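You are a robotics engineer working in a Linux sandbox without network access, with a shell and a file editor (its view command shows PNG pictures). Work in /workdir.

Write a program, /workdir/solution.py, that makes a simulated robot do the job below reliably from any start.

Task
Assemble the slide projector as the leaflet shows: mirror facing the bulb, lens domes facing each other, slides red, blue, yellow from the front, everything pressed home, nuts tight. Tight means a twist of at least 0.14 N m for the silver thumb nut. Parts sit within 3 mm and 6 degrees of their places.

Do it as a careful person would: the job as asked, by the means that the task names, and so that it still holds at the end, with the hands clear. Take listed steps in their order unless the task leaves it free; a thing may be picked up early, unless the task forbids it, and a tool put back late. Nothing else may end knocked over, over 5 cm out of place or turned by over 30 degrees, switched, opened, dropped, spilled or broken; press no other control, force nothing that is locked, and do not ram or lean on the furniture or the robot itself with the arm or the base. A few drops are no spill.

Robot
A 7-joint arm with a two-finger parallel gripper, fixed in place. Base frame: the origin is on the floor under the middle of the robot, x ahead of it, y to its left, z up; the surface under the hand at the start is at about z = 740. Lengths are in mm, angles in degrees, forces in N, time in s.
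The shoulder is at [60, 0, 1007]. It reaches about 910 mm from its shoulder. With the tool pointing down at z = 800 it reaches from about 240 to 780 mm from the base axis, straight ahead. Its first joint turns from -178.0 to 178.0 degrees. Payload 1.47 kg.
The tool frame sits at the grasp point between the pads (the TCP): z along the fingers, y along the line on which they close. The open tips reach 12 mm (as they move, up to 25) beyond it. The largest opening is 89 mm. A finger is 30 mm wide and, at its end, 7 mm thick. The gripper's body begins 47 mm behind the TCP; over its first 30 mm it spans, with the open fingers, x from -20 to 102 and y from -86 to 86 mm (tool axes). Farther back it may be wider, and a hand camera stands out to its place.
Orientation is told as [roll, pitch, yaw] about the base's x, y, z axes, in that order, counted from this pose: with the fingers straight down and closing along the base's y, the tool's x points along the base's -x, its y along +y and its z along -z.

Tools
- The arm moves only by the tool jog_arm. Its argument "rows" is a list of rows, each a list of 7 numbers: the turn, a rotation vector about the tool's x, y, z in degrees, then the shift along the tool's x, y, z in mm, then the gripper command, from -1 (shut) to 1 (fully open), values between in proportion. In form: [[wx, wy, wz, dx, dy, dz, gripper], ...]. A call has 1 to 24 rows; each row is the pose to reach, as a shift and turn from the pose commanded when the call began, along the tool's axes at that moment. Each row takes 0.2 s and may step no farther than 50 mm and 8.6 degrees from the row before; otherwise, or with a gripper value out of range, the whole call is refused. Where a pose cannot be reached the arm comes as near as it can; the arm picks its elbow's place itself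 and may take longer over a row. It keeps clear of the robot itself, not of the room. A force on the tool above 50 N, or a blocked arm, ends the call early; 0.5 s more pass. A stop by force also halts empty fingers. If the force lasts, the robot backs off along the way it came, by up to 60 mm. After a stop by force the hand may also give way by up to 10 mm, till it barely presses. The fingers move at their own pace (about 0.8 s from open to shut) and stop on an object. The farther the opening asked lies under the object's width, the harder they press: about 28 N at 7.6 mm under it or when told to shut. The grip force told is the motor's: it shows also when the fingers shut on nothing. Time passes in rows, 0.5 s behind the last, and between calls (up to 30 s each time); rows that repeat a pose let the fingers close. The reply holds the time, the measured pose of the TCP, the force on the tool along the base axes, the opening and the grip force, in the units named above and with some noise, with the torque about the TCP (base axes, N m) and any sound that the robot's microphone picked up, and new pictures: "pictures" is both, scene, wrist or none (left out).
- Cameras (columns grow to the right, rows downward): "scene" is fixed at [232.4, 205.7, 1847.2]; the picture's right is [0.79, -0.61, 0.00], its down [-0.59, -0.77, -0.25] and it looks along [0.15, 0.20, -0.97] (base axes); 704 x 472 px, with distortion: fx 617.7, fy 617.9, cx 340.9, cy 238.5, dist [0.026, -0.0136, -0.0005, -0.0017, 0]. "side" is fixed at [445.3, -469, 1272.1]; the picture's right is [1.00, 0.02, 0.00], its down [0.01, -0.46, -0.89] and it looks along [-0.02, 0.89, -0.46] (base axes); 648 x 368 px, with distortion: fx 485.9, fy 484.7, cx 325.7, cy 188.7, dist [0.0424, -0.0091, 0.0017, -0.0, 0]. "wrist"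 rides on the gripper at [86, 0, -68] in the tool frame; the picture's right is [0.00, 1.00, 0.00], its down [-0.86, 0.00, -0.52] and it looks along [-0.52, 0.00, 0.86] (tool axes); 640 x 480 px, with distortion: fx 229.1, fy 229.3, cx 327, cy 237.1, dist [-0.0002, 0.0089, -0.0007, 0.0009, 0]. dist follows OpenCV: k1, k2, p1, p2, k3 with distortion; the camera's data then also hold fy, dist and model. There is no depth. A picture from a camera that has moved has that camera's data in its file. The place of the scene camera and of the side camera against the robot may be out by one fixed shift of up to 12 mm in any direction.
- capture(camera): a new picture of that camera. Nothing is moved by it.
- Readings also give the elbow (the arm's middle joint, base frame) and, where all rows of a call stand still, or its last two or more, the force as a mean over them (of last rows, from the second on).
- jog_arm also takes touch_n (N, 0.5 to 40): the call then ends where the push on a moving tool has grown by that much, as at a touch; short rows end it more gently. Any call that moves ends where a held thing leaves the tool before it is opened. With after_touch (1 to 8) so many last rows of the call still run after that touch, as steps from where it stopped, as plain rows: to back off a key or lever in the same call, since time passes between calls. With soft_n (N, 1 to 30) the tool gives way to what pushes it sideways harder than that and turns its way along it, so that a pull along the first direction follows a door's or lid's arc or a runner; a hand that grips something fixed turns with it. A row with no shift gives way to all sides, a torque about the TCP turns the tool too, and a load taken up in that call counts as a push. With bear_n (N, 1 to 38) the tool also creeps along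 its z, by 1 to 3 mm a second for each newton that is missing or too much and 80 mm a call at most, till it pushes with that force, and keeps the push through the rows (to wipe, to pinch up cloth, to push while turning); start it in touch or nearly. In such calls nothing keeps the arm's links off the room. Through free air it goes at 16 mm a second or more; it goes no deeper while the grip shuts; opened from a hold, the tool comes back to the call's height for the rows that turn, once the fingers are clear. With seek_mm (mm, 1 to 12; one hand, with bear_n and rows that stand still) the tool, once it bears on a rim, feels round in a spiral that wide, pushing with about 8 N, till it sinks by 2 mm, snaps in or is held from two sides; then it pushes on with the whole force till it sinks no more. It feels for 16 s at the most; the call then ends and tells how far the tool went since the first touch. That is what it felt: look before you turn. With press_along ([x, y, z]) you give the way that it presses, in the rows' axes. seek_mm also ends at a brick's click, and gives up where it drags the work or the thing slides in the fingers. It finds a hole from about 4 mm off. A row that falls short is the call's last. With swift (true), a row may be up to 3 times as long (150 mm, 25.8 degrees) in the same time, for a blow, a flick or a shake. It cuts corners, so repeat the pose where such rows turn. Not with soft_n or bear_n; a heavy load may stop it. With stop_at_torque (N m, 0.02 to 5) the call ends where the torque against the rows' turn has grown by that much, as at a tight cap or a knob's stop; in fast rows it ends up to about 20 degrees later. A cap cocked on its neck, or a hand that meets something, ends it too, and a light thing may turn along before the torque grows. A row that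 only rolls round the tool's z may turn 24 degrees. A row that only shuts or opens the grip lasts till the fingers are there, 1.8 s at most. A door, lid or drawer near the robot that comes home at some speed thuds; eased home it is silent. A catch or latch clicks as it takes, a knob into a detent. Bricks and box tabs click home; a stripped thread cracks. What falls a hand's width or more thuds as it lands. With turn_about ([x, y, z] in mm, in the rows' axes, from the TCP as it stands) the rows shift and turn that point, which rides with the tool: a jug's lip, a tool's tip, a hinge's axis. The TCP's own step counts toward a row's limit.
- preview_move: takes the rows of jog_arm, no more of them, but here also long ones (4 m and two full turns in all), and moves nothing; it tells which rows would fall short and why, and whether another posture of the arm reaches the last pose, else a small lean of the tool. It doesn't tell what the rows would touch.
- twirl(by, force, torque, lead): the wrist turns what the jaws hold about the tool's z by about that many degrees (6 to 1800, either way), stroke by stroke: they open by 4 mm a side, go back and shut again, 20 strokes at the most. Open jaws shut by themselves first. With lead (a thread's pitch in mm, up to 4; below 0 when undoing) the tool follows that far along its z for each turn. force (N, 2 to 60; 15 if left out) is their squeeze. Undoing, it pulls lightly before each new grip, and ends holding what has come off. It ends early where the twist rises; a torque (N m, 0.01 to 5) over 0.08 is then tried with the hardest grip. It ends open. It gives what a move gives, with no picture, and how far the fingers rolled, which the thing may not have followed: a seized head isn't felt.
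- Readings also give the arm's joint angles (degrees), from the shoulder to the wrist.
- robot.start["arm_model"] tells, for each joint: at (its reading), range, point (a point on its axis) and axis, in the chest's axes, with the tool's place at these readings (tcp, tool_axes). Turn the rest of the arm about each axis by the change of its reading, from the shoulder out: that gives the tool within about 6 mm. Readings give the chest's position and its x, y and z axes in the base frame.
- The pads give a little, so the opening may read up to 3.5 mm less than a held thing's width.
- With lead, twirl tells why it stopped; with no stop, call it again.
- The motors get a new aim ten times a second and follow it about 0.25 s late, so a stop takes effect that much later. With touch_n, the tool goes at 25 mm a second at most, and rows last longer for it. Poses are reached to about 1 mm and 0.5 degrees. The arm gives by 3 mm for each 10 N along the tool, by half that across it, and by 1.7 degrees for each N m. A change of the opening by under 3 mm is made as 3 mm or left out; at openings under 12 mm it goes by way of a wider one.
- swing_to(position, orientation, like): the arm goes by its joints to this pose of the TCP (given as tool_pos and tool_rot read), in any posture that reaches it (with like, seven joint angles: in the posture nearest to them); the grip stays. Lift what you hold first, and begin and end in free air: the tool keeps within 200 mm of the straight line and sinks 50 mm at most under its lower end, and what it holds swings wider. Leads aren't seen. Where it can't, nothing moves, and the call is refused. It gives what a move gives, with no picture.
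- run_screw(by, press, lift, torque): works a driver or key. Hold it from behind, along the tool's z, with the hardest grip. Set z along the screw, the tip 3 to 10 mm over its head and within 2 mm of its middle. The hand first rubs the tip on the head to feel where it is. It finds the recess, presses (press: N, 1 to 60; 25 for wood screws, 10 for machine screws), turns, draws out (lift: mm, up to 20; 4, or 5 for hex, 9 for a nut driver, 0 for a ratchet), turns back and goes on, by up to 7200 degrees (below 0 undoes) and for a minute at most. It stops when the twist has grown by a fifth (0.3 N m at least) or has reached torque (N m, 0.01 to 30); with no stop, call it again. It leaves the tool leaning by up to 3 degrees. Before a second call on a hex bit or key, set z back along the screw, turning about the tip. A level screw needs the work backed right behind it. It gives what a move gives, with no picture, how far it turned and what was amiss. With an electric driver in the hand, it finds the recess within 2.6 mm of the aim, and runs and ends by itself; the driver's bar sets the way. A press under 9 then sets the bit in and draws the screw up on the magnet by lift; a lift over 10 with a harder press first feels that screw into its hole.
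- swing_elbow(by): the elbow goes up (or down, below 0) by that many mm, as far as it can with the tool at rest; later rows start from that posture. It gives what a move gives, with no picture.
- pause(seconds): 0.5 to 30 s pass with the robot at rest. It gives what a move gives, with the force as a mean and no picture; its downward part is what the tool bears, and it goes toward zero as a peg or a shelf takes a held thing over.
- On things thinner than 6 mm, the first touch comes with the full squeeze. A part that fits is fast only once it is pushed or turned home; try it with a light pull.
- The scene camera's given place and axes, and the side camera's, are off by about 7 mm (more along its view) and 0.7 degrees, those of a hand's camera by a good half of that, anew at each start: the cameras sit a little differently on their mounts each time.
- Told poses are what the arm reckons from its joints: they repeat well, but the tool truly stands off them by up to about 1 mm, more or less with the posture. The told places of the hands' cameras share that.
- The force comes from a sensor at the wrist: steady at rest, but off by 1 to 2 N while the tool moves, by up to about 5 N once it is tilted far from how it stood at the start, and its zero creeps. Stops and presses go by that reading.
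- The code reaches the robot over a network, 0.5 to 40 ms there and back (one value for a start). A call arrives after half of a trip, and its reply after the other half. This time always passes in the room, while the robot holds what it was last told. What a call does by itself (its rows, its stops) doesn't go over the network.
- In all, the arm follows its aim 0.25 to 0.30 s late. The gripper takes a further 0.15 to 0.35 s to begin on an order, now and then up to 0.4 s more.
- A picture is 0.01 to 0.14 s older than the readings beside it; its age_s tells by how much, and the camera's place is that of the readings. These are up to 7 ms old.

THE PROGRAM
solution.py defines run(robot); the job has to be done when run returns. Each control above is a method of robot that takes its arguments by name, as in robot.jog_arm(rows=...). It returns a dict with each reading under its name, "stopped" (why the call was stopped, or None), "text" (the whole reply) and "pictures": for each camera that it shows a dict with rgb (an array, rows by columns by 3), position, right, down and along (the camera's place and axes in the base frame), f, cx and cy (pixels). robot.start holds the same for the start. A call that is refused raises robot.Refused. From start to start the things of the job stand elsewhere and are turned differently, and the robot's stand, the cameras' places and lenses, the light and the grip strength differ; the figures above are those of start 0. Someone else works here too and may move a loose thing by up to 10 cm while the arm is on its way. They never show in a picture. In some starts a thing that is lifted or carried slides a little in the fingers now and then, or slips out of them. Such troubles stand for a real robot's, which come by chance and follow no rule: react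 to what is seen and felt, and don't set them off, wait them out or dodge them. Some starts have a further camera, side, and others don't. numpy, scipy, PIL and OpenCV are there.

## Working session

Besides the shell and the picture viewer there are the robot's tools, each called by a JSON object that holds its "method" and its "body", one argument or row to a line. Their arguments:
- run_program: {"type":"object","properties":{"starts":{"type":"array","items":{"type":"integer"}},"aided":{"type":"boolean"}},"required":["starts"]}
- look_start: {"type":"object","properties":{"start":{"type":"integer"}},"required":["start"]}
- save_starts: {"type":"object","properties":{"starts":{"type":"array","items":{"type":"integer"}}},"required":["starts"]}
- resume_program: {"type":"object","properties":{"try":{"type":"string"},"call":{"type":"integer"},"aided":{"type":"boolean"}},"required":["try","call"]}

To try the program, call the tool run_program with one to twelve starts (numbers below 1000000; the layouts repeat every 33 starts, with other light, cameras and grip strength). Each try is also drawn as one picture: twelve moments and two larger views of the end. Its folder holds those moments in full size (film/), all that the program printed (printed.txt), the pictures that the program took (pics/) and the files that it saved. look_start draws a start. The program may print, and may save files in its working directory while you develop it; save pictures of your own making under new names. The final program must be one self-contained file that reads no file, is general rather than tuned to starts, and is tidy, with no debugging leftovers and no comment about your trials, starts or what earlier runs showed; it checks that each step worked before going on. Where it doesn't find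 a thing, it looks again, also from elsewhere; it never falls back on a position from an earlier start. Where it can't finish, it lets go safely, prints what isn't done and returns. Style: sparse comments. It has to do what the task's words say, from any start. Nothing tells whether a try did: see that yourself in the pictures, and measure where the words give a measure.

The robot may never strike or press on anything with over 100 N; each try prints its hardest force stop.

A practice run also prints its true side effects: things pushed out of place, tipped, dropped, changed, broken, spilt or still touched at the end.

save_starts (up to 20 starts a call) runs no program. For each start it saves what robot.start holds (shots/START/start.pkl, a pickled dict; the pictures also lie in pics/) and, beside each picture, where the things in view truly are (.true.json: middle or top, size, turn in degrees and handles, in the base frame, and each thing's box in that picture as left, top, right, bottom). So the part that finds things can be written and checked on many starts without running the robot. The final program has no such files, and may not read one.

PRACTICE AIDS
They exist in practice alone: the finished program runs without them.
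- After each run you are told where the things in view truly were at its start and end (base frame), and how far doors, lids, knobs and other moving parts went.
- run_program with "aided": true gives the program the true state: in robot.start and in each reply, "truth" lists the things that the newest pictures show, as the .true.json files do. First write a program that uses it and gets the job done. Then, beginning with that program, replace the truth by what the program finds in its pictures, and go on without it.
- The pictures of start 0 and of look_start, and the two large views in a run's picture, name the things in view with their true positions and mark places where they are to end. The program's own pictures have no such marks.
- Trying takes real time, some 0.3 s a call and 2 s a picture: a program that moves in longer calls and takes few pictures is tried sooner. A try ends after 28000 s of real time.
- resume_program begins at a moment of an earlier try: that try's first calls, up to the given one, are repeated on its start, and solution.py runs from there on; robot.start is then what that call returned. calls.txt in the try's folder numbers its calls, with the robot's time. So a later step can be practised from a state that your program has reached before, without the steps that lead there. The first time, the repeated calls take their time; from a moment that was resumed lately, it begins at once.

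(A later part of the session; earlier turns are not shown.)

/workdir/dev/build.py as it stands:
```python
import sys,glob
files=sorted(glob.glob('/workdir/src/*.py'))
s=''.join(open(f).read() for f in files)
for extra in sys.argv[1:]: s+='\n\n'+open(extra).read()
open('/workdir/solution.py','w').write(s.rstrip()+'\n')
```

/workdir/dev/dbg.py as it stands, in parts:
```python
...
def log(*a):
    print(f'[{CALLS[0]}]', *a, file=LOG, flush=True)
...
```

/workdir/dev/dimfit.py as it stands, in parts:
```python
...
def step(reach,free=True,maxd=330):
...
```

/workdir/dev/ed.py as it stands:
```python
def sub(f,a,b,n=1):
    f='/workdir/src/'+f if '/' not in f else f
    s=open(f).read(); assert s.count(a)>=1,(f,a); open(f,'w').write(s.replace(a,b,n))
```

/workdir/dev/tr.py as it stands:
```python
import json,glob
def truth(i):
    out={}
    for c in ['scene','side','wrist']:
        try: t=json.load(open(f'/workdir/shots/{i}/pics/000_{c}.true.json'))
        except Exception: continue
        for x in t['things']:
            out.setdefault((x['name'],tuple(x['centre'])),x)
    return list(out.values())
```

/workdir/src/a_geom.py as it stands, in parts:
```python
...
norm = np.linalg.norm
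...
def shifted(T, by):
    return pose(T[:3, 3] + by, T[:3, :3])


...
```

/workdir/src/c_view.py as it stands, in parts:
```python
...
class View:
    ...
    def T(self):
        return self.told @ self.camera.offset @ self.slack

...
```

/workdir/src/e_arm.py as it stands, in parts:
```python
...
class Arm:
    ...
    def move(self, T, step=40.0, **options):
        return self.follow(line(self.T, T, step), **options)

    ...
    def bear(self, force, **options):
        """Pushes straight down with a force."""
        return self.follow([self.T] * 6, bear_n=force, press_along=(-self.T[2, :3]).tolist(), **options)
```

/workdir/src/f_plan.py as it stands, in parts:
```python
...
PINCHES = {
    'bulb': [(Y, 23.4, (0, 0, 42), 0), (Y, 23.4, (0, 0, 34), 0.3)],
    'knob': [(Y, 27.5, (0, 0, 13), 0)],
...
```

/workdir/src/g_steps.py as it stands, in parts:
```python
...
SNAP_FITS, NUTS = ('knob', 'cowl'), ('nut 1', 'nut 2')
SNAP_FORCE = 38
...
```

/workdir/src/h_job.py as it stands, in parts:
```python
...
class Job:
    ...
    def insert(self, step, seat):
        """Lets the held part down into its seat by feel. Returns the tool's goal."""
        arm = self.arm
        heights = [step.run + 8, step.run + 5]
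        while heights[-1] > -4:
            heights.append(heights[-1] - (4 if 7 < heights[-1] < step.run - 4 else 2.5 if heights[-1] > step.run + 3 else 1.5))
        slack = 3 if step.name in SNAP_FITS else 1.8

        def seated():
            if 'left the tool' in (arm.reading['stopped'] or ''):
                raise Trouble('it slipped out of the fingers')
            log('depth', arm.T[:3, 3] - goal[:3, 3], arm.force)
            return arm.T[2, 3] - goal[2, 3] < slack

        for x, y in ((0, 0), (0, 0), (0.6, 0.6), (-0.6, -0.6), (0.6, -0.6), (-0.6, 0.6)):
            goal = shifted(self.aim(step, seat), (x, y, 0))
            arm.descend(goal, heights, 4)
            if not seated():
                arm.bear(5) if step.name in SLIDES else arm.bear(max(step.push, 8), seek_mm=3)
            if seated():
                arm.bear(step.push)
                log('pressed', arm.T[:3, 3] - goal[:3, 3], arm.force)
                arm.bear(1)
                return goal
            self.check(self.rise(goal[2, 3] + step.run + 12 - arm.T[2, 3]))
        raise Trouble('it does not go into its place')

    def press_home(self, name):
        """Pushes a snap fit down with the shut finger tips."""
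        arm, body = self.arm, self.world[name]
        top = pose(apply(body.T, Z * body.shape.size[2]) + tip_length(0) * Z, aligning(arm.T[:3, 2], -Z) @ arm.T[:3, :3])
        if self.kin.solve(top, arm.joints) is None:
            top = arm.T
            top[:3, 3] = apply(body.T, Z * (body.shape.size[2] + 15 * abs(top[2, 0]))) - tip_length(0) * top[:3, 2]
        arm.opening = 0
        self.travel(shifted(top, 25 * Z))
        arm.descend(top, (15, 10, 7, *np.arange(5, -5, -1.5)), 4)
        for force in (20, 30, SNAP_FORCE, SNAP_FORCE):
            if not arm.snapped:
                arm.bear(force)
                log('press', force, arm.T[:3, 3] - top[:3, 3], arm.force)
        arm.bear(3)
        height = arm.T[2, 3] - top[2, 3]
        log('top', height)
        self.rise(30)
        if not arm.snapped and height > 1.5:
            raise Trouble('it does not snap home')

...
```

```bash
cd /workdir && python3 - <<'E'
import sys; sys.path.insert(0,'dev')
from ed import sub
sub('f_plan.py',"""'bulb': [(Y, 23.4, (0, 0, 42), 0), (Y, 23.4, (0, 0, 34), 0.3)],""","""'bulb': [(Y, 23.4, (0, 0, 42), 0), (Y, 23.4, (0, 0, 34), 0.3), (Y, 23.4, (0, 0, 22), 1.5), (Z, 57, (0, 0, 28.5), 2)],""")
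E
python3 dev/build.py dev/dbg.py; python3 -c "
import sys; sys.path.insert(0,'dev')
from tr import truth
for x in truth(13): print(x)
"; timeout 500 python3 dev/plantest.py 13
```

```text
{'name': 'projector bed', 'centre': [341.0, 397.0, 788.0], 'size': [320.0, 136.0, 96.0], 'yaw': 156.0, 'tilt': 0, 'foot_top_z': [740.0, 836.0], 'box': [290, 219, 476, 357]}
{'name': 'black-framed mirror', 'centre': [-3.0, 586.0, 779.0], 'size': [8.0, 56.0, 60.0], 'yaw': -48.0, 'tilt': 0, 'foot_top_z': [749.0, 809.0], 'box': [165, 342, 180, 384]}
{'name': 'condenser lens', 'centre': [-35.0, 620.0, 779.0], 'size': [14.0, 56.0, 60.0], 'yaw': -48.0, 'tilt': 0, 'foot_top_z': [749.0, 809.0], 'box': [134, 345, 151, 385]}
{'name': 'condenser lens', 'centre': [32.0, 546.0, 779.0], 'size': [14.0, 56.0, 60.0], 'yaw': -48.0, 'tilt': 0, 'foot_top_z': [749.0, 809.0], 'box': [197, 339, 209, 381]}
{'name': 'green heat filter', 'centre': [64.0, 511.0, 779.0], 'size': [8.0, 56.0, 60.0], 'yaw': -48.0, 'tilt': 0, 'foot_top_z': [749.0, 809.0], 'box': [227, 338, 237, 378]}
{'name': 'red lamp house', 'centre': [79.0, 775.0, 796.0], 'size': [155.0, 77.0, 96.0], 'yaw': 93.0, 'tilt': 5, 'foot_top_z': [740.0, 852.0], 'box': [77, 219, 182, 311]}
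{'name': 'cream slide carrier', 'centre': [556.0, 270.0, 770.0], 'size': [16.0, 178.0, 43.0], 'yaw': -47.0, 'tilt': 0, 'foot_top_z': [749.0, 792.0], 'box': [492, 191, 520, 281]}
{'name': 'red glass slide', 'centre': [481.0, 153.0, 774.0], 'size': [3.0, 50.0, 50.0], 'yaw': -47.0, 'tilt': 0, 'foot_top_z': [749.0, 799.0], 'box': [534, 281, 550, 315]}
{'name': 'blue glass slide', 'centre': [508.0, 123.0, 774.0], 'size': [3.0, 50.0, 50.0], 'yaw': -47.0, 'tilt': 0, 'foot_top_z': [749.0, 799.0], 'box': [557, 279, 572, 312]}
{'name': 'yellow glass slide', 'centre': [453.0, 182.0, 774.0], 'size': [3.0, 50.0, 50.0], 'yaw': -47.0, 'tilt': 0, 'foot_top_z': [749.0, 799.0], 'box': [513, 283, 527, 316]}
{'name': 'black lens barrel', 'centre': [687.0, 271.0, 771.0], 'size': [68.0, 51.0, 51.0], 'yaw': -150.0, 'tilt': 14, 'foot_top_z': [738.0, 804.0]}
{'name': 'brass strap', 'centre': [580.0, 163.0, 761.0], 'size': [22.0, 92.0, 8.0], 'yaw': -47.0, 'tilt': 0, 'foot_top_z': [757.0, 765.0], 'box': [551, 243, 575, 283]}
{'name': 'projector bulb', 'centre': [70.0, 483.0, 761.0], 'size': [24.0, 24.0, 58.0], 'yaw': -138.0, 'tilt': 90, 'foot_top_z': [749.0, 773.0], 'box': [238, 353, 258, 387]}
{'name': 'black chimney cowl', 'centre': [149.0, 550.0, 759.0], 'size': [41.0, 41.0, 21.0], 'yaw': -42.0, 'tilt': 0, 'foot_top_z': [749.0, 770.0], 'box': [238, 300, 262, 325]}
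{'name': 'cream tilt knob', 'centre': [727.0, 165.0, 758.0], 'size': [28.0, 28.0, 18.0], 'yaw': -103.0, 'tilt': 0, 'foot_top_z': [749.0, 767.0]}
{'name': 'silver thumb nut', 'centre': [549.0, 72.0, 755.0], 'size': [22.0, 22.0, 12.0], 'yaw': -47.0, 'tilt': 0, 'foot_top_z': [749.0, 761.0], 'box': [591, 294, 605, 307]}
13 108s BULB direct None detour (np.float64(6.5), 57, [0, 0]) 79s
```

{"method": "run_program", "body": {
  "starts": [3]
}}

```text
start 3: the program ran to its end; ended at 1009 s after 369 calls; force stops 0; side effects: none; picture: runs/015_start3/film.png
truly, at the start (base frame, mm): projector bed middle [402.0, 419.0, 788.0], turned 75.0 degrees; black-framed mirror middle [37.0, 642.0, 779.0], turned -55.0 degrees; condenser lens middle [10.0, 680.0, 779.0], turned -55.0 degrees; condenser lens middle [68.0, 599.0, 779.0], turned -55.0 degrees; green heat filter middle [96.0, 561.0, 779.0], turned -55.0 degrees; red lamp house middle [193.0, 746.0, 797.0], turned 5.0 degrees; cream slide carrier middle [601.0, 304.0, 770.0], turned -50.0 degrees; red glass slide middle [521.0, 191.0, 774.0], turned -50.0 degrees; blue glass slide middle [546.0, 160.0, 774.0], turned -50.0 degrees; yellow glass slide middle [495.0, 221.0, 774.0], turned -50.0 degrees; black lens barrel middle [683.0, 283.0, 774.0], turned 47.0 degrees; brass strap middle [620.0, 196.0, 761.0], turned -50.0 degrees; projector bulb middle [123.0, 522.0, 780.0], turned -55.0 degrees; black chimney cowl middle [307.0, 640.0, 757.0], turned -15.0 degrees; cream tilt knob middle [723.0, 132.0, 758.0], turned -121.0 degrees; silver thumb nut middle [567.0, 104.0, 755.0], turned 116.0 degrees
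truly, at the end (base frame, mm): projector bed middle [401.0, 418.0, 788.0], turned 75.0 degrees; black-framed mirror middle [366.0, 284.0, 796.0], turned 75.0 degrees; condenser lens middle [384.0, 354.0, 796.0], turned 75.0 degrees; condenser lens middle [397.0, 403.0, 796.0], turned -105.0 degrees; green heat filter middle [391.0, 379.0, 796.0], turned -105.0 degrees; red lamp house middle [381.0, 345.0, 808.0], turned 75.0 degrees; cream slide carrier middle [408.0, 446.0, 781.0], turned 75.0 degrees; red glass slide middle [464.0, 431.0, 802.0], turned -105.0 degrees; blue glass slide middle [407.0, 446.0, 802.0], turned -105.0 degrees; yellow glass slide middle [351.0, 460.0, 802.0], turned -105.0 degrees; black lens barrel middle [427.0, 516.0, 796.0], turned 75.0 degrees; brass strap middle [425.0, 508.0, 821.0], turned -105.0 degrees; projector bulb middle [374.0, 318.0, 798.0], turned -90.0 degrees; black chimney cowl middle [374.0, 318.0, 856.0], turned 22.0 degrees; cream tilt knob middle [484.0, 541.0, 773.0], turned -94.0 degrees; silver thumb nut middle [389.0, 519.0, 831.0], turned -180.0 degrees
The projector is assembled.
```

```bash
cd /workdir && cat runs/015_start3/log.txt | cut -c1-220
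```

```text
[3] travel 27 [-0.64  0.01  0.28 -0.01  0.    0.01] [  4. -14.   8. 139.   5.  19.  -4.]
[5] travel 10 [ 0.6  -0.44  0.91 -0.12 -0.1   0.17] [ 24. -14.  21. 139.  12.  20.  -8.]
[7] travel 9 [-0.88 -0.18  0.12 -0.35  0.   -0.07] [ 44. -16.  32. 139.  20.  20. -14.]
[9] travel 14 [-1.37  0.17 -0.2  -0.   -0.1  -0.58] [ 70.  42.  26.  66. -18.  76.  91.]
[11] travel 11 [ 0.08  1.76  0.6  -0.    0.1   0.14] [ 39.  15.  16. 105.  -5.  61.  87.]
[13] travel 12 [ 1.01  0.32  1.   -0.2  -0.2   0.17] [21. 27.  2. 86. -1. 66. 83.]
[16] travel 25 [-0.45  1.07 -0.3  -0.2  -0.1   0.17] [ -5.  30.  28.  86. -15.  67. -74.]
[18] travel 10 [ 0.39 -1.04  0.2   0.    0.    0.04] [ 11.  19.  42. 104. -14.  62. -73.]
[20] travel 12 [ 0.68 -1.12 -0.   -0.1  -0.3   0.02] [ 56.  47.  43.  66. -31.  78. -68.]
[21] fixtures {'leaflet': 0.04, 'optics board': 0.44, 'slides board': 0.46, 'bed': 0.41, 'house': 0.6, 'mirror': 0.62, 'lens 1': 0.57, 'lens 2': 0.45, 'filter': 0.49, 'red slide': 0.53, 'blue slide': 0.54, 'yellow slide'
[21] found house [1.96 0.58] [194.04 743.91 796.03] 0.1
[21] found barrel [1.02 0.43] [682.18 281.43 773.64] 88.7
[21] found carrier [1.   0.39] [600.59 303.23 770.  ] 0.3
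[21] found cowl [1.28 0.57] [307.19 638.7  756.56] 21.4
[21] found bulb [1.   0.47] [123.58 520.88 779.69] 0.6
[21] found knob [0.66 0.61] [721.62 131.11 756.35] 2.6
[21] found nut 1 [0.43 0.63] [565.66 102.98 754.82] 4.3
[21] found nut 2 [0.26 0.53] [601.38  62.87 755.24] 0.1
[21] camera [ 0.63  3.56 -0.24 -0.02 -0.21  0.1 ]
[21] == bulb
[21] take bulb 2.5 23.4 43.4 [1, 0]
[22] travel 13 [-0.43  1.21 -0.11 -0.03 -0.16 -0.08] [ 51.  22.  35. 113. -17.  51.  14.]
[23] spot bulb [ 0.49  0.1  -0.01 -0.27  0.03 -0.15] [1.04 0.48]
[27] down [-0.04  0.04 -0.03 -0.01  0.11  0.17] [0.3 0.  0.2]
[28] grip 23.4 24.1 28.1 [ 0.1 -0.3  0.1] [-0.18 -0.24 -0.13  0.09 -0.08 -0.14]
[30] travel 12 [-0.28 -0.17  1.03  0.01 -0.09  0.02] [ 25.   7.  21. 131.  -4.  43.   3.]
[31] in hand [ 0.42  0.    0.13  0.08 -0.02  0.  ] [0.55 0.41 0.18 0.12 0.38 0.25 0.29]
[31] aim [-0.02  0.25 -0.13 -0.01  0.07  0.01] 0.44 611
[35] depth [0.02 0.21 0.07] [ 0.2 -0.1  1.1]
[35] depth [0.02 0.21 0.07] [ 0.2 -0.1  1.1]
[36] pressed [ 0.52  0.81 -0.33] [-2.5 -4.5 14.3]
[40] verify [-0.59 -0.14  0.22 -0.04  0.74 -0.  ] 0.49
[40] == knob
[40] take knob 3.1 27.5 47.5 [3, 0]
[41] travel 13 [ 0.03 -0.08 -0.95  0.02 -0.25 -0.22] [ 6. 51.  6. 64. -2. 66. -5.]
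[42] spot knob [ 1.35 -0.55  0.02 -0.06 -0.04 -0.02] [1.19 0.39]
[46] down [ 0.12 -0.05 -0.13 -0.31  0.05  0.25] [ 0.3 -0.3  0.1]
[47] grip 27.5 28.1 27.8 [0.3 0.1 0.2] [ 0.12 -0.06 -0.23 -0.21  0.05  0.25]
[49] travel 19 [-0.61 -0.53 -0.3  -0.05  0.17 -0.17] [ 45.  55.  12.  61. -11.  66.  12.]
[50] in hand [-0.55  0.01  0.17 -0.01  0.95  0.  ] [0.47 0.39 0.05 0.35 0.32 0.35 0.16]
[50] aim [-0.24 -0.54 -0.03 -0.01 -0.02 -0.  ] 0.26 225
[54] depth [0.05 0.62 5.07] [ 1.7  2.  -0.9]
[55]    >> None ['the tool went since the first touch: [0.7, -0.1, -1.3]']
[55] depth [0.95 0.62 0.07] [ 5.5 -7.7 11.6]
[56] pressed [0.95 0.62 0.07] [ 5.7 -7.6 11.5]
[60] travel 3 [ 0.57  0.92  0.04  0.4  -0.2  -0.05] [ 45.  54.  12.  59. -10.  68.  12.]
[65]    >> None ['heard: snap']
[65] press 20 [0.65 0.65 0.36] [-5.6 -8.  20.5]
[66] top 0.5623193913804698
[68] verify [-0.97 -1.17  0.32  0.11 -0.57 -0.01] 0.5
[68] == mirror
[68] take mirror 3.4 55.8 75.8 [0, 0]
[69] travel 17 [-0.05  0.17  0.18  0.04 -0.04 -0.02] [ 92.  40.   0.  79.  -0.  61. 147.]
[70] spot mirror [-0.19 -0.   -0.05 -0.42 -0.03  0.12] [0.87 0.65]
[74] down [-0.11 -0.25  0.43  0.17 -0.29  0.01] [ 0.2 -0.2 -0.2]
[75] grip 55.8 55.9 27.9 [ 0.1 -0.3 -0.1] [ 0.08  0.01 -0.07  0.17 -0.29  0.01]
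[78] travel 22 [-0.23 -0.19 -0.01  0.07 -0.05 -0.27] [ 44.  -1.  -2. 137.  -0.  44. -32.]
[79] in hand [-0.35  0.08  0.11 -0.1   0.23 -0.02] [0.77 0.46 0.44 0.26 0.64 0.66 0.14]
[79] aim [-0.68  0.98 -0.03  0.01 -0.   -0.  ] 0.38 456
[83] depth [ 0.27 -0.12  0.54] [-0.2 -0.3  0.7]
[83] depth [ 0.27 -0.12  0.54] [-0.2 -0.3  0.7]
[84] pressed [0.57 0.08 0.44] [-5.  -5.1 15.3]
[88] verify [ 0.17 -1.   -0.56  0.31  0.18  0.12] 0.48
[88] == lens 1
[88] take lens 1 3.5 55.8 75.8 [0, 0]
[90] travel 20 [-0.94  0.68  0.28 -0.46  0.05  0.18] [ 95.  51.  -1.  59.   1.  70. 149.]
[91] spot lens 1 [-0.24 -0.04 -0.09  0.   -0.03  0.04] [2.15 0.55]
[95] down [-0.06 -0.12  0.79  0.02 -0.07 -0.28] [ 0.1 -0.2  0.2]
[96] grip 55.8 55.9 27.5 [0.1 0.1 0.1] [-0.17 -0.32  0.09  0.02 -0.07 -0.28]
[99] travel 19 [ 0.54 -0.24 -0.72 -0.14  0.15 -0.17] [ 39.   9.   9. 124.  -2.  47. -26.]
[100] in hand [-1.04  0.04  0.15 -0.13  0.71 -0.05] [0.76 0.18 0.17 0.12 0.61 0.64 0.28]
[100] aim [-0.58  0.   -0.   -0.01  0.01  0.01] 0.45 598
[104] depth [0.63 0.11 0.4 ] [0.1 0.  0. ]
[104] depth [0.63 0.11 0.4 ] [0.1 0.  0. ]
[105] pressed [0.73 0.21 0.3 ] [-4.6 -5.6 13.9]
[109] verify [ 0.21 -0.6  -0.04 -0.25  0.24  0.09] 0.67
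[109] == lens 2
[109] take lens 2 2.5 55.8 75.8 [1, 0]
[110] travel 12 [ 0.06 -0.19  0.8  -0.03 -0.29  0.15] [ 68.  35.  27.  91. -18.  59. -24.]
[111] spot lens 2 [ 0.2  -0.06 -0.09  0.11  0.13  0.21] [2.12 0.53]
[115] down [-0.23 -0.09  0.12 -0.37  0.14 -0.04] [ 0.2  0.  -0.3]
[116] grip 55.8 55.9 28.0 [ 0.2 -0.6  0.2] [-0.05  0.16 -0.28  0.03  0.04 -0.04]
[118] travel 16 [ 0.79  0.62  0.42 -0.03  0.25 -0.27] [ 40.  18.  11. 112.  -4.  50. -22.]
[119] in hand [-0.32  0.04  0.46  0.06  0.33 -0.09] [0.78 0.64 0.26 0.28 0.3  0.69 0.14]
[119] aim [ 0.17 -0.01  0.01 -0.    0.02  0.01] 0.41 528
[123] depth [ 0.4  -0.1   0.31] [ 0.2 -0.4  0. ]
[123] depth [ 0.4  -0.1   0.31] [ 0.2 -0.4  0. ]
[124] pressed [0.5  0.   0.21] [-4.7 -6.4 14.6]
[128] verify [-0.13 -0.94 -0.12 -0.21  0.05 -0.33] 0.67
[128] == filter
[128] take filter 2.5 55.8 75.8 [0, 0]
[129] travel 11 [-0.5  -2.21 -0.8   0.24 -0.06 -0.15] [ 61.  27.  29. 104. -15.  54. -29.]
[130] spot filter [ 0.31  0.13 -0.12 -0.33 -0.21 -0.19] [1.9  0.53]
[134] down [-0.   -0.14  0.27 -0.38  0.03  0.16] [-0.2 -0.2 -0.2]
[135] grip 55.8 55.9 27.4 [ 0.  -0.3 -0.2] [ 0.03 -0.36  0.07 -0.38  0.03  0.16]
[137] travel 15 [0.27 0.68 0.21 0.07 0.07 0.04] [ 35.  14.  14. 118.  -4.  48. -23.]
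[138] in hand [-0.81 -0.07  0.35  0.15  0.7  -0.09] [0.61 0.25 0.18 0.16 0.47 0.52 0.2 ]
[138] aim [-0.18  0.05  0.04  0.    0.    0.  ] 0.45 350
[142] depth [ 0.35 -0.22  0.21] [-0.1 -0.2  0.3]
[142] depth [ 0.35 -0.22  0.21] [-0.1 -0.2  0.3]
[143] pressed [ 0.45 -0.12  0.21] [-4.8 -5.7 13.7]
[147] verify [ 0.16 -0.8  -0.24 -0.82  0.42 -0.06] 0.6
[147] == house
[147] take house 7.8 34 54 [15, 15]
[148] travel 12 [ 0.43  0.14 -0.92  0.14  0.17  0.09] [ 70.  52.  20.  57. -14.  59.  -9.]
[149] spot house [ 0.27  0.46 -0.26 -0.34  0.11 -0.16] [1.17 0.64]
[153] down [ 0.53 -0.3   0.07  0.06 -0.2  -0.2 ] [ 0.  -0.4 -0.2]
[154] grip 34 34.0 27.6 [ 0.  -0.4  0. ] [ 0.55 -0.3  -0.03 -0.04 -0.2  -0.2 ]
[156] travel 15 [ 0.97 -1.49  2.21 -0.15 -0.03 -0.1 ] [   9.    4.   31.  116.   11.   70. -130.]
[157] in hand [-1.48  0.01  0.18 -0.17  0.62 -0.08] [0.73 0.63 0.3  0.17 0.21 0.11 0.06]
[157] aim [-0.32  1.01 -0.   -0.01  0.    0.  ] 0.25 303
[162] depth [0.57 0.13 0.28] [ 1.8  2.3 -2.6]
[162] depth [0.57 0.13 0.28] [ 1.8  2.3 -2.6]
[163] pressed [ 0.77  0.33 -0.02] [-1.1 -2.2 12.2]
[167] verify [-0.15  0.01  0.    0.16  0.24  0.21] 0.65
[167] == cowl
[167] take cowl 3.8 41 61 [9, 15]
[169] travel 22 [ 0.33 -0.34  0.25  0.37  0.1  -0.01] [60. 52. 11. 65.  0. 62. 42.]
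[170] spot cowl [-0.77 -0.47 -0.01  0.   -0.03  0.22] [1.96 0.49]
[174] down [ 0.18  0.28 -0.13 -0.21 -0.    0.22] [ 0.3  0.  -0.1]
[175] grip 41 40.7 27.5 [ 0.4 -0.1 -0.1] [ 0.17  0.25 -0.33 -0.21 -0.    0.22]
[177] travel 11 [-0.82  0.47  1.73  0.33 -0.02 -0.04] [ 31.  -8.  13. 143.  12.  30. -26.]
[178] in hand [-0.37  0.2   0.31 -0.31 -0.07 -0.03] [0.69 0.36 0.17 0.52 0.51 0.48 0.19]
[178] aim [-0.09 -0.06  0.   -0.01  0.01  0.13] 0.77 101
[182] depth [ 0.23  0.32 -0.08] [-0.3 -0.7  0.6]
[182] depth [ 0.23  0.32 -0.08] [-0.3 -0.7  0.6]
[183] pressed [ 0.33  0.52 -0.78] [-3.6 -2.6 12.3]
[187] travel 4 [-0.2   0.35  1.25  0.   -0.   -0.37] [ 30.  -1.  15. 128.   0.  54. -16.]
[192]    >> None ['heard: snap']
[192] press 20 [0.31 1.26 0.45] [-5.6 -5.4 20.9]
[193] top 0.547311834645825
[195] verify [ 1.16  0.37 -0.71  0.06  0.29 -0.  ] 0.58
[195] == barrel
[195] take barrel 2.3 68 88 [1, 0]
[196] travel 16 [ 0.88  0.62 -0.99 -0.04 -0.19  0.36] [26. 50. -4. 65.  4. 64. 66.]
[197] spot barrel [-3.93  4.08  0.01  0.01 -0.01  3.1 ] [1.52 0.21]
[197] take barrel 2.3 68 88 [1, 0]
[198] travel 3 [ 0.2  -0.12 -0.26 -0.06  0.3  -0.05] [27. 50. -3. 66.  3. 63. 63.]
[199] spot barrel [-3.73  2.98 -0.1   0.09 -0.08 -2.2 ] [1.37 0.41]
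[199] take barrel 2.3 68 88 [1, 0]
[200] travel 3 [-0.37  0.08 -0.27  0.03 -0.2  -0.04] [27. 49. -4. 67.  4. 63. 65.]
[201] spot barrel [ 0.11  0.07 -0.04  0.03 -0.02  0.2 ] [1.3  0.46]
[205] down [-0.25  0.07  0.19 -0.01  0.29 -0.36] [ 0.1 -0.1 -0.2]
[206] grip 68 68.1 27.3 [-0.2 -0.5 -0.1] [-0.38 -0.23 -0.2  -0.01  0.29 -0.36]
[208] travel 16 [ 0.32 -0.93 -0.86  0.28  0.02  0.25] [51. 39.  5. 83. -3. 58. 72.]
[209] in hand [ 1.01 -0.01 -0.71  0.23  0.68 -0.06] [0.45 0.25 0.04 0.35 0.35 0.35 0.35]
[209] aim [ 0.35 -0.45  0.04 -0.    0.02 -0.  ] 0.39 324
[213] depth [ 1.12 -0.15  1.42] [ 0.4 -0.1  0.2]
[213] depth [ 1.12 -0.15  1.42] [ 0.4 -0.1  0.2]
[214] pressed [1.12 0.05 1.32] [ 0.1 -2.1  9.4]
[218] verify [-0.08 -0.22  0.56  0.07 -0.02  0.1 ] 0.38
[218] == strap
[218] take strap 6.0 22 42 [15, 15]
[219] travel 12 [-1.22  0.07 -0.49 -0.02  0.16 -0.05] [ 18.  52.   8.  60. -10.  83. -14.]
[220] spot strap [ 0.26 -0.81  0.03  0.06  0.02 -0.07] [1.74 0.63]
[224] down [-0.09  0.18  0.49 -0.02  0.04 -0.2 ] [0.2 0.5 0. ]
[225] grip 22 21.8 28.3 [ 0.3  0.  -0.2] [-0.21  0.16 -0.51  0.08  0.04  0.19]
[227] travel 12 [ 0.27  0.64  0.36 -0.2   0.02 -0.  ] [42. 45.  8. 66.  8. 76. 60.]
[228] in hand [ 0.51  0.04  0.05  0.   -0.09  0.19] [0.76 0.58 0.17 0.24 0.33 0.65 0.16]
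[228] aim [ 0.02 -0.86  0.01 -0.01 -0.01  0.  ] 0.43 358
[232] depth [-0.38 -0.11  1.09] [0.2 0.4 0.1]
[232] depth [-0.38 -0.11  1.09] [0.2 0.4 0.1]
[233] pressed [0.02 0.39 1.09] [-0.6 -1.5  8.9]
[237] verify [-0.38 -0.8   1.01 -0.2   0.58  0.09] 0.8
[237] == nut 1
[237] take nut 1 4.3 21.6 41.6 [4, 0]
[238] travel 13 [-0.13  0.28  0.2  -0.32 -0.22 -0.08] [ 17.  22.  -5. 112.  -1.  50.  30.]
[239] spot nut 1 [ 0.24  0.   -0.    0.01 -0.05  0.12] [0.72 0.49]
[243] down [-0.12  0.09 -0.12  0.16 -0.07  0.05] [ 0.  -0.2 -0.1]
[244] grip 21.6 21.8 27.2 [-0.3  0.  -0.3] [-0.24  0.01 -0.02  0.16 -0.07  0.05]
[246] travel 16 [ 0.31 -0.44  0.31  0.03  0.08 -0.05] [ 43.  34.  19.  87. -12.  61.   5.]
[247] in hand [-0.05  0.15  0.1  -0.19  0.8   0.  ] [0.6  0.5  0.15 0.2  0.19 0.25 0.29]
[247] aim [-0.12 -0.2   0.   -0.    0.01  0.  ] 0.25 285
[251] depth [-0.38  0.43  1.69] [ 0.   0.3 -0.1]
[251] depth [-0.38  0.43  1.69] [ 0.   0.3 -0.1]
[252] pressed [-0.38  0.43  1.69] [-1.3 -2.1  4.6]
[254]    >> None ['fingers rolled: 1070.0', 'strokes: 7']
[254] twirl [-0.18  0.63 -1.71]
[255]    >> None ['fingers rolled: 900.0', 'strokes: 6']
[255] twirl [-0.18  0.73 -4.91]
[256]    >> the twist at the wrist rose to the torque asked for ['fingers rolled: 183.0', 'strokes: 5', 'stopped: the twist at the wrist rose to the torque asked for']
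[256] twirl [-0.18  0.73 -6.21]
[259] verify [-0.46  0.04  0.52 -1.12  0.87 -0.01] 0.51
[259] == nut 2
[259] take nut 2 4.2 21.6 41.6 [0, 0]
[260] travel 18 [-1.05  0.15  0.38  0.07  0.04  0.  ] [  5.  24.   2. 110.  -1.  47.  -2.]
[261] spot nut 2 [ 0.56  0.    0.   -0.01  0.05 -0.01] [0.61 0.47]
[265] down [ 0.27 -0.45 -0.23  0.07 -0.01 -0.  ] [-0.1  0.2  0. ]
[266] grip 21.6 21.8 27.8 [-0.2  0.  -0.3] [ 0.18 -0.57 -0.23  0.07 -0.01 -0.  ]
[268] travel 16 [ 0.99  0.26  1.19 -0.12 -0.13  0.15] [ 40.  40.  16.  77. -11.  65.  12.]
[269] in hand [ 0.85  0.03  0.11 -0.06 -0.98 -0.  ] [0.61 0.47 0.16 0.27 0.38 0.25 0.3 ]
[269] aim [ 0.8  -0.01 -0.   -0.   -0.    0.  ] 0.15 262
[273] depth [-0.21  0.02  2.11] [-0.4  0.5  0.2]
[274]    >> stopped in row 6: it sank and bears again, or is held from two sides; the commanded pose is now the measured one ['the tool went since the first touch: [-0.3, -0.5, -0.2]']
[274] depth [-0.51 -0.38  1.91] [-0.4  0.5  0.3]
[276] travel 3 [-0.62 -0.65 -0.42  0.03  0.09  0.06] [ 40.  38.  16.  80. -11.  63.  12.]
[277] in hand [ 0.46  0.04 -0.07 -0.07 -1.69 -0.  ] [0.56 0.44 0.17 0.3  0.33 0.25 0.31]
[277] aim [-0.05 -0.31  0.    0.01 -0.   -0.  ] 0.16 264
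[281] depth [-0.35  0.04  1.91] [-0.4 -0.1  0.4]
[282]    >> stopped in row 6: it sank and bears again, or is held from two sides; the commanded pose is now the measured one ['the tool went since the first touch: [-0.4, -0.4, -0.3]']
[282] depth [-0.75 -0.46  1.71] [0.  0.8 0.2]
[283] pressed [-0.75 -0.46  1.61] [-1.9 -1.6  4.8]
[285]    >> None ['fingers rolled: 1070.0', 'strokes: 7']
[285] twirl [-0.65  0.04 -1.89]
[286]    >> None ['fingers rolled: 1080.0', 'strokes: 7']
[286] twirl [-1.15 -0.26 -5.99]
[287]    >> the twist at the wrist rose to the torque asked for ['fingers rolled: 10.0', 'strokes: 2', 'stopped: the twist at the wrist rose to the torque asked for']
[287] twirl [-1.35 -0.76 -5.99]
[290] verify [-0.78 -0.46  0.61 -0.5   1.02 -0.01] 0.51
[290] == carrier
[290] take carrier 2.5 73.6 88.8 [0, 0]
[291] travel 17 [ 0.53  0.6  -0.44  0.04  0.12  0.16] [33. 37. -5. 87.  3. 56. 78.]
[292] spot carrier [-0.12  0.09 -0.04 -0.27 -0.2   0.01] [0.92 0.4 ]
[296] down [0.19 0.47 0.52 0.16 0.3  0.08] [ 0.1  0.3 -0.1]
[297] grip 73.6 73.6 27.8 [ 0.3  0.2 -0.3] [0.04 0.35 0.21 0.16 0.3  0.08]
[300] travel 24 [ 0.64 -0.59 -0.8  -0.02  0.09 -0.05] [ 35.  29.  19. 104. -12.  49. -15.]
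[301] in hand [-0.31  0.19 -0.17 -0.06 -0.6  -0.09] [0.52 0.15 0.09 0.12 0.42 0.42 0.15]
[301] aim [-0.62  0.55  0.    0.01 -0.    0.  ] 0.38 116
[305] depth [0.7  0.18 0.16] [-0.1 -0.2  0.3]
[305] depth [0.7  0.18 0.16] [-0.1 -0.2  0.3]
[306] pressed [ 0.7   0.38 -0.04] [-3.4 -6.8 17.1]
[310] verify [ 0.37 -0.19  0.37 -0.26  0.   -0.01] 0.42
[310] == red slide
[310] take red slide 2.4 3 23 [0, 0]
[311] travel 11 [-0.13  0.14 -0.24 -0.02  0.01  0.15] [ 15.  13.   8. 120.  -2.  47. -16.]
[312] spot red slide [0.35 0.34 0.01 0.04 0.03 0.38] [0.85 0.7 ]
[316] down [ 0.05  0.44 -0.43 -0.07 -0.09 -0.06] [ 0.2  0.2 -0.3]
[317] grip 3 3.0 25.1 [ 0.   0.4 -0.2] [ 0.04  0.3  -0.33  0.03 -0.09 -0.06]
[319] travel 12 [ 0.77  0.64 -1.69  0.39  0.02 -0.04] [38. 28. 10. 95. -6. 57. 65.]
[320] in hand [-0.21  0.15  0.01 -0.18 -0.55  0.25] [0.92 0.85 0.75 0.84 0.86 0.64 0.61]
[320] aim [-0.43  0.33  0.01  0.    0.    0.01] 0.42 100
[324] depth [-0.04  0.33  1.26] [0.  0.1 0.5]
[324] depth [-0.04  0.33  1.26] [0.  0.1 0.5]
[325] pressed [0.46 0.13 0.96] [ 0.5 -0.3  4. ]
[329] verify [ 0.39  0.53  0.03 -1.03  0.22 -0.2 ] 0.74
[329] == blue slide
[329] take blue slide 2.4 3 23 [0, 0]
[330] travel 10 [-0.77 -0.46 -0.49  0.02 -0.15  0.21] [  8.  16.  11. 117.  -4.  48. -19.]
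[331] spot blue slide [0.71 0.04 0.01 0.08 0.08 0.19] [0.72 0.72]
[335] down [ 0.29 -0.24  0.53  0.11  0.26 -0.1 ] [ 0.   0.3 -0.5]
[336] grip 3 3.0 24.7 [ 0.4  0.1 -0.1] [ 0.29 -0.24  0.03  0.11  0.26 -0.1 ]
[338] travel 12 [ 1.38 -0.54  1.05 -0.11  0.12  0.16] [ 38.  25.  16. 102.  -8.  55.  72.]
[339] in hand [-0.01  0.15  0.02 -0.14 -0.04  0.25] [0.91 0.76 0.78 0.81 0.83 0.69 0.61]
[339] aim [-0.06 -0.24  0.01 -0.01  0.03  0.06] 0.29 154
[343] depth [ 0.32 -0.48  0.82] [0.3 0.2 0.1]
[343] depth [ 0.32 -0.48  0.82] [0.3 0.2 0.1]
[344] pressed [1.02 1.22 0.42] [-1.5 -1.9  9.8]
[348] verify [-0.37  0.29  0.16 -0.06 -0.27 -0.06] 0.72
[348] == yellow slide
[348] take yellow slide 2.4 3 23 [0, 0]
[349] travel 10 [-0.36  0.73 -0.24  0.07 -0.13  0.16] [ 12.  12.  15. 122.  -4.  47. -10.]
[350] spot yellow slide [ 0.63  0.23  0.01 -0.3  -0.26  0.44] [0.92 0.71]
[354] down [-0.62  0.11 -0.33 -0.03 -0.03  0.2 ] [ 0.3  0.2 -0.3]
[355] grip 3 3.0 25.0 [ 0.   0.2 -0.5] [-0.42  0.02 -0.43 -0.03 -0.03 -0.  ]
[357] travel 12 [-0.31  0.22  0.07 -0.09  0.01 -0.28] [ 39.  21.  21. 107.  -9.  53.  78.]
[358] in hand [-0.11  0.12  0.03 -0.16 -0.24  0.21] [0.89 0.69 0.7  0.79 0.8  0.66 0.53]
[358] aim [ 0.3   0.43  0.02 -0.   -0.06  0.06] 0.41 180
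[362] depth [-0.04  0.63  1.08] [ 0.3 -0.3  0.5]
[362] depth [-0.04  0.63  1.08] [ 0.3 -0.3  0.5]
[363] pressed [0.06 1.03 0.88] [-0.7 -0.2  4.2]
[367] verify [ 0.03  0.44  0.12  0.9  -0.16 -0.24] 0.76
[368] travel 12 [-0.28 -0.56 -0.56 -0.22 -0.1   0.17] [ 30. -14.  15. 139.   8.  20.  -6.]
```

View /workdir/runs/015_start3/film.png

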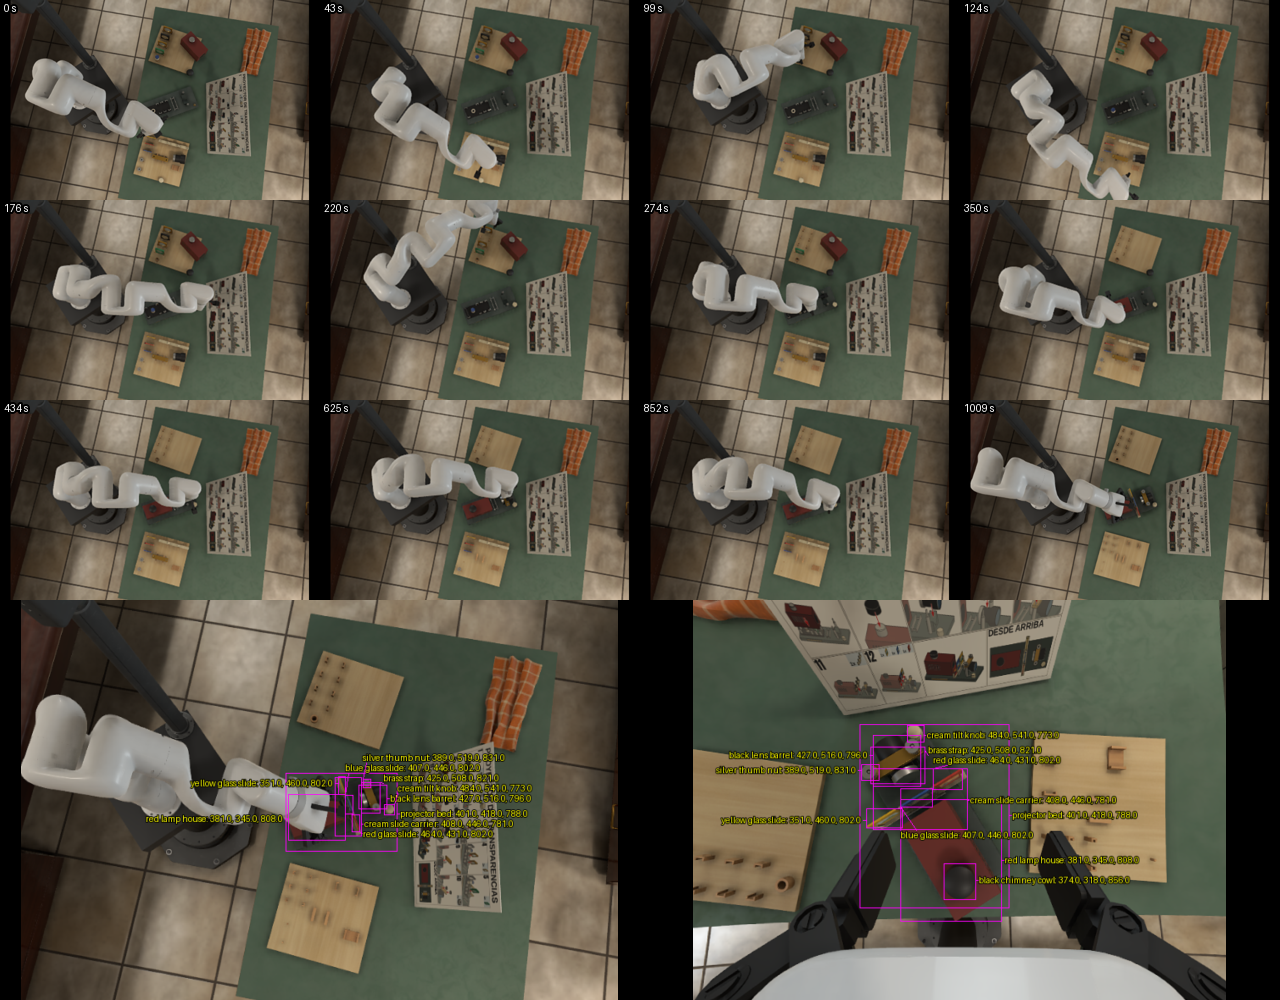

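```bash
cd /workdir && ls -la --time-style=full-iso runs/015_start3 | awk '{print $7,$9}' | sort | sed -n '1,6p;$p'; ls runs/015_start3 | grep -v '^k0'; cat runs/015_start3/printed.txt | head -20; sed -n '1,12p;250,262p' runs/015_start3/calls.txt | cut -c1-200; du -sh runs; df -h /workdir | tail -1
```

```text
 
00:00:00.000000000 calls.txt
00:00:00.000000000 film.png
00:30:58.033844287 ..
00:30:58.041164128 solution.py
00:32:44.327691697 k001_survey.pkl
00:52:55.337907262 .
calls.txt
film
film.png
log.txt
pics
printed.txt
solution.py
state_barrel.pkl
state_blue_slide.pkl
state_bulb.pkl
state_carrier.pkl
state_cowl.pkl
state_filter.pkl
state_house.pkl
state_knob.pkl
state_lens_1.pkl
state_lens_2.pkl
state_mirror.pkl
state_nut_1.pkl
state_nut_2.pkl
state_red_slide.pkl
state_strap.pkl
state_yellow_slide.pkl
The projector is assembled.
1 0.8 s jog_arm
2 5.2 s jog_arm
3 7.4 s jog_arm
4 8.2 s jog_arm
5 10.8 s jog_arm
6 11.6 s jog_arm
7 13.9 s jog_arm
8 14.7 s jog_arm
9 35.8 s jog_arm
10 36.5 s jog_arm
11 39.3 s jog_arm
12 40.1 s jog_arm
250 495.1 s jog_arm
251 496.9 s jog_arm
252 498.6 s jog_arm
253 500.4 s jog_arm
254 564.3 s twirl
255 624.9 s twirl
256 665.4 s twirl
257 666.6 s jog_arm
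258 667.9 s jog_arm
259 668.7 s jog_arm
260 673.4 s jog_arm
261 674.2 s jog_arm
262 675.8 s jog_arm
834M	runs
/dev/vda        252G  2.5G   79G   3% /
```

```bash
cd /workdir && for d in runs/009*; do echo $d $(ls -la --time-style=full-iso $d | awk '{print $7,$9}' | grep -v '^00:00:00' | sort | sed -n '2,3p;$p' | cut -c1-8,19-); done; ls -la --time-style=full-iso runs/015_start3 | awk '{print $7,$9}' | grep state | sort; ls runs/015_start3/pics | wc -l; ls runs/015_start3/pics | head -5
```

```text
runs/009_start11 00:30:58 .. 21:23:07 solution.py 21:23:32 .
runs/009_start13 00:30:58 .. 21:23:07 solution.py 21:23:34 .
runs/009_start19 00:30:58 .. 21:22:41 solution.py 21:23:07 .
runs/009_start20 00:30:58 .. 21:23:25 solution.py 21:23:49 .
runs/009_start21 00:30:58 .. 21:22:41 solution.py 21:23:07 .
runs/009_start26 00:30:58 .. 21:23:27 solution.py 21:23:50 .
runs/009_start30 00:30:58 .. 21:23:07 solution.py 21:23:34 .
runs/009_start35 00:30:58 .. 21:22:40 solution.py 21:23:09 .
runs/009_start6 00:30:58 .. 21:23:07 solution.py 21:23:33 .
runs/009_start9 00:30:58 .. 21:22:40 solution.py 21:23:10 .
00:32:44.331502843 state_bulb.pkl
00:33:27.938917843 state_knob.pkl
00:34:33.640234345 state_mirror.pkl
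00:35:08.444155527 state_lens_1.pkl
00:35:43.511194331 state_lens_2.pkl
00:36:16.638517744 state_filter.pkl
00:36:50.323545749 state_house.pkl
00:37:41.585980176 state_cowl.pkl
00:38:30.238336153 state_barrel.pkl
00:39:10.331755297 state_strap.pkl
00:39:49.374802905 state_nut_1.pkl
00:44:25.182657821 state_nut_2.pkl
00:49:35.778587044 state_carrier.pkl
00:50:22.167987139 state_red_slide.pkl
00:51:00.162349495 state_blue_slide.pkl
00:51:45.131223174 state_yellow_slide.pkl
128
000_scene.json
000_scene.png
000_side.json
000_side.png
000_wrist.json
```

```bash
cd /workdir && python3 - <<'E'
import sys; sys.path.insert(0,'dev')
from ed import sub
sub('h_job.py',"        slack = 3 if step.name in SNAP_FITS else 1.8\n","")
sub('h_job.py',"goal[2, 3] < slack","goal[2, 3] < 3")
sub('h_job.py',"""        for force in (20, 30, SNAP_FORCE, SNAP_FORCE):
            if not arm.snapped:
                arm.bear(force)
                log('press', force, arm.T[:3, 3] - top[:3, 3], arm.force)
""","""        for force in (20, 30, SNAP_FORCE, SNAP_FORCE):
            if not arm.snapped:
                arm.bear(force)
                log('press', force, arm.T[:3, 3] - top[:3, 3], arm.force)
        if not arm.snapped:
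            arm.move(shifted(arm.T, -2.5 * Z), step=0.5)
            log('press more', arm.T[:3, 3] - top[:3, 3], arm.force)
""")
E
python3 dev/build.py dev/dbg.py
cat > dev/chk.py <<'E'
"""usage: chk.py < text of 'truly, at the end' lines"""
import sys,re,numpy as np
DUE={'mirror':[(-139,0,796,0)],'condenser':[(-66,0,796,0),(-16,0,796,180)],'filter':[(-41,0,796,None)],'house':[(-76,0,808,0)],'carrier':[(28,0,781,None)],
'red glass':[(28,-58,802,None)],'blue glass':[(28,0,802,None)],'yellow glass':[(28,58,802,None)],'barrel':[(102,0,795.5,0)],'strap':[(94,0,821,None)],'bulb':[(-104,0,798,'r')],'cowl':[(-104,0,856,'r')],'knob':[(140,-49,773,'r')],'nut':[(94,37,831,'r'),(94,-37,831,'r')]}
for line in sys.stdin:
    items=re.findall(r'([a-z\- ]+) middle \[([-\d.]+), ([-\d.]+), ([-\d.]+)\], turned ([-\d.]+)',line)
    if not items: continue
    b=np.array(items[0][1:],float); c,s=np.cos(np.radians(b[3])),np.sin(np.radians(b[3])); out=[]
    for n,*v in items[1:]:
        v=np.array(v,float); d=v[:2]-b[:2]; p=np.array([c*d[0]+s*d[1],-s*d[0]+c*d[1],v[2]])
        k=[k for k in DUE if k in n][0]; due=min(DUE[k],key=lambda q:np.linalg.norm(p-q[:3])); a=v[3]-b[3]
        a=0 if due[3]=='r' else (a+90)%180-90 if due[3] is None else (a-due[3]+180)%360-180
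        out.append(f'{k} {np.linalg.norm(p-due[:3]):.1f}/{a:.0f}')
    print(', '.join(out))
E
```

```text
(no output)
```

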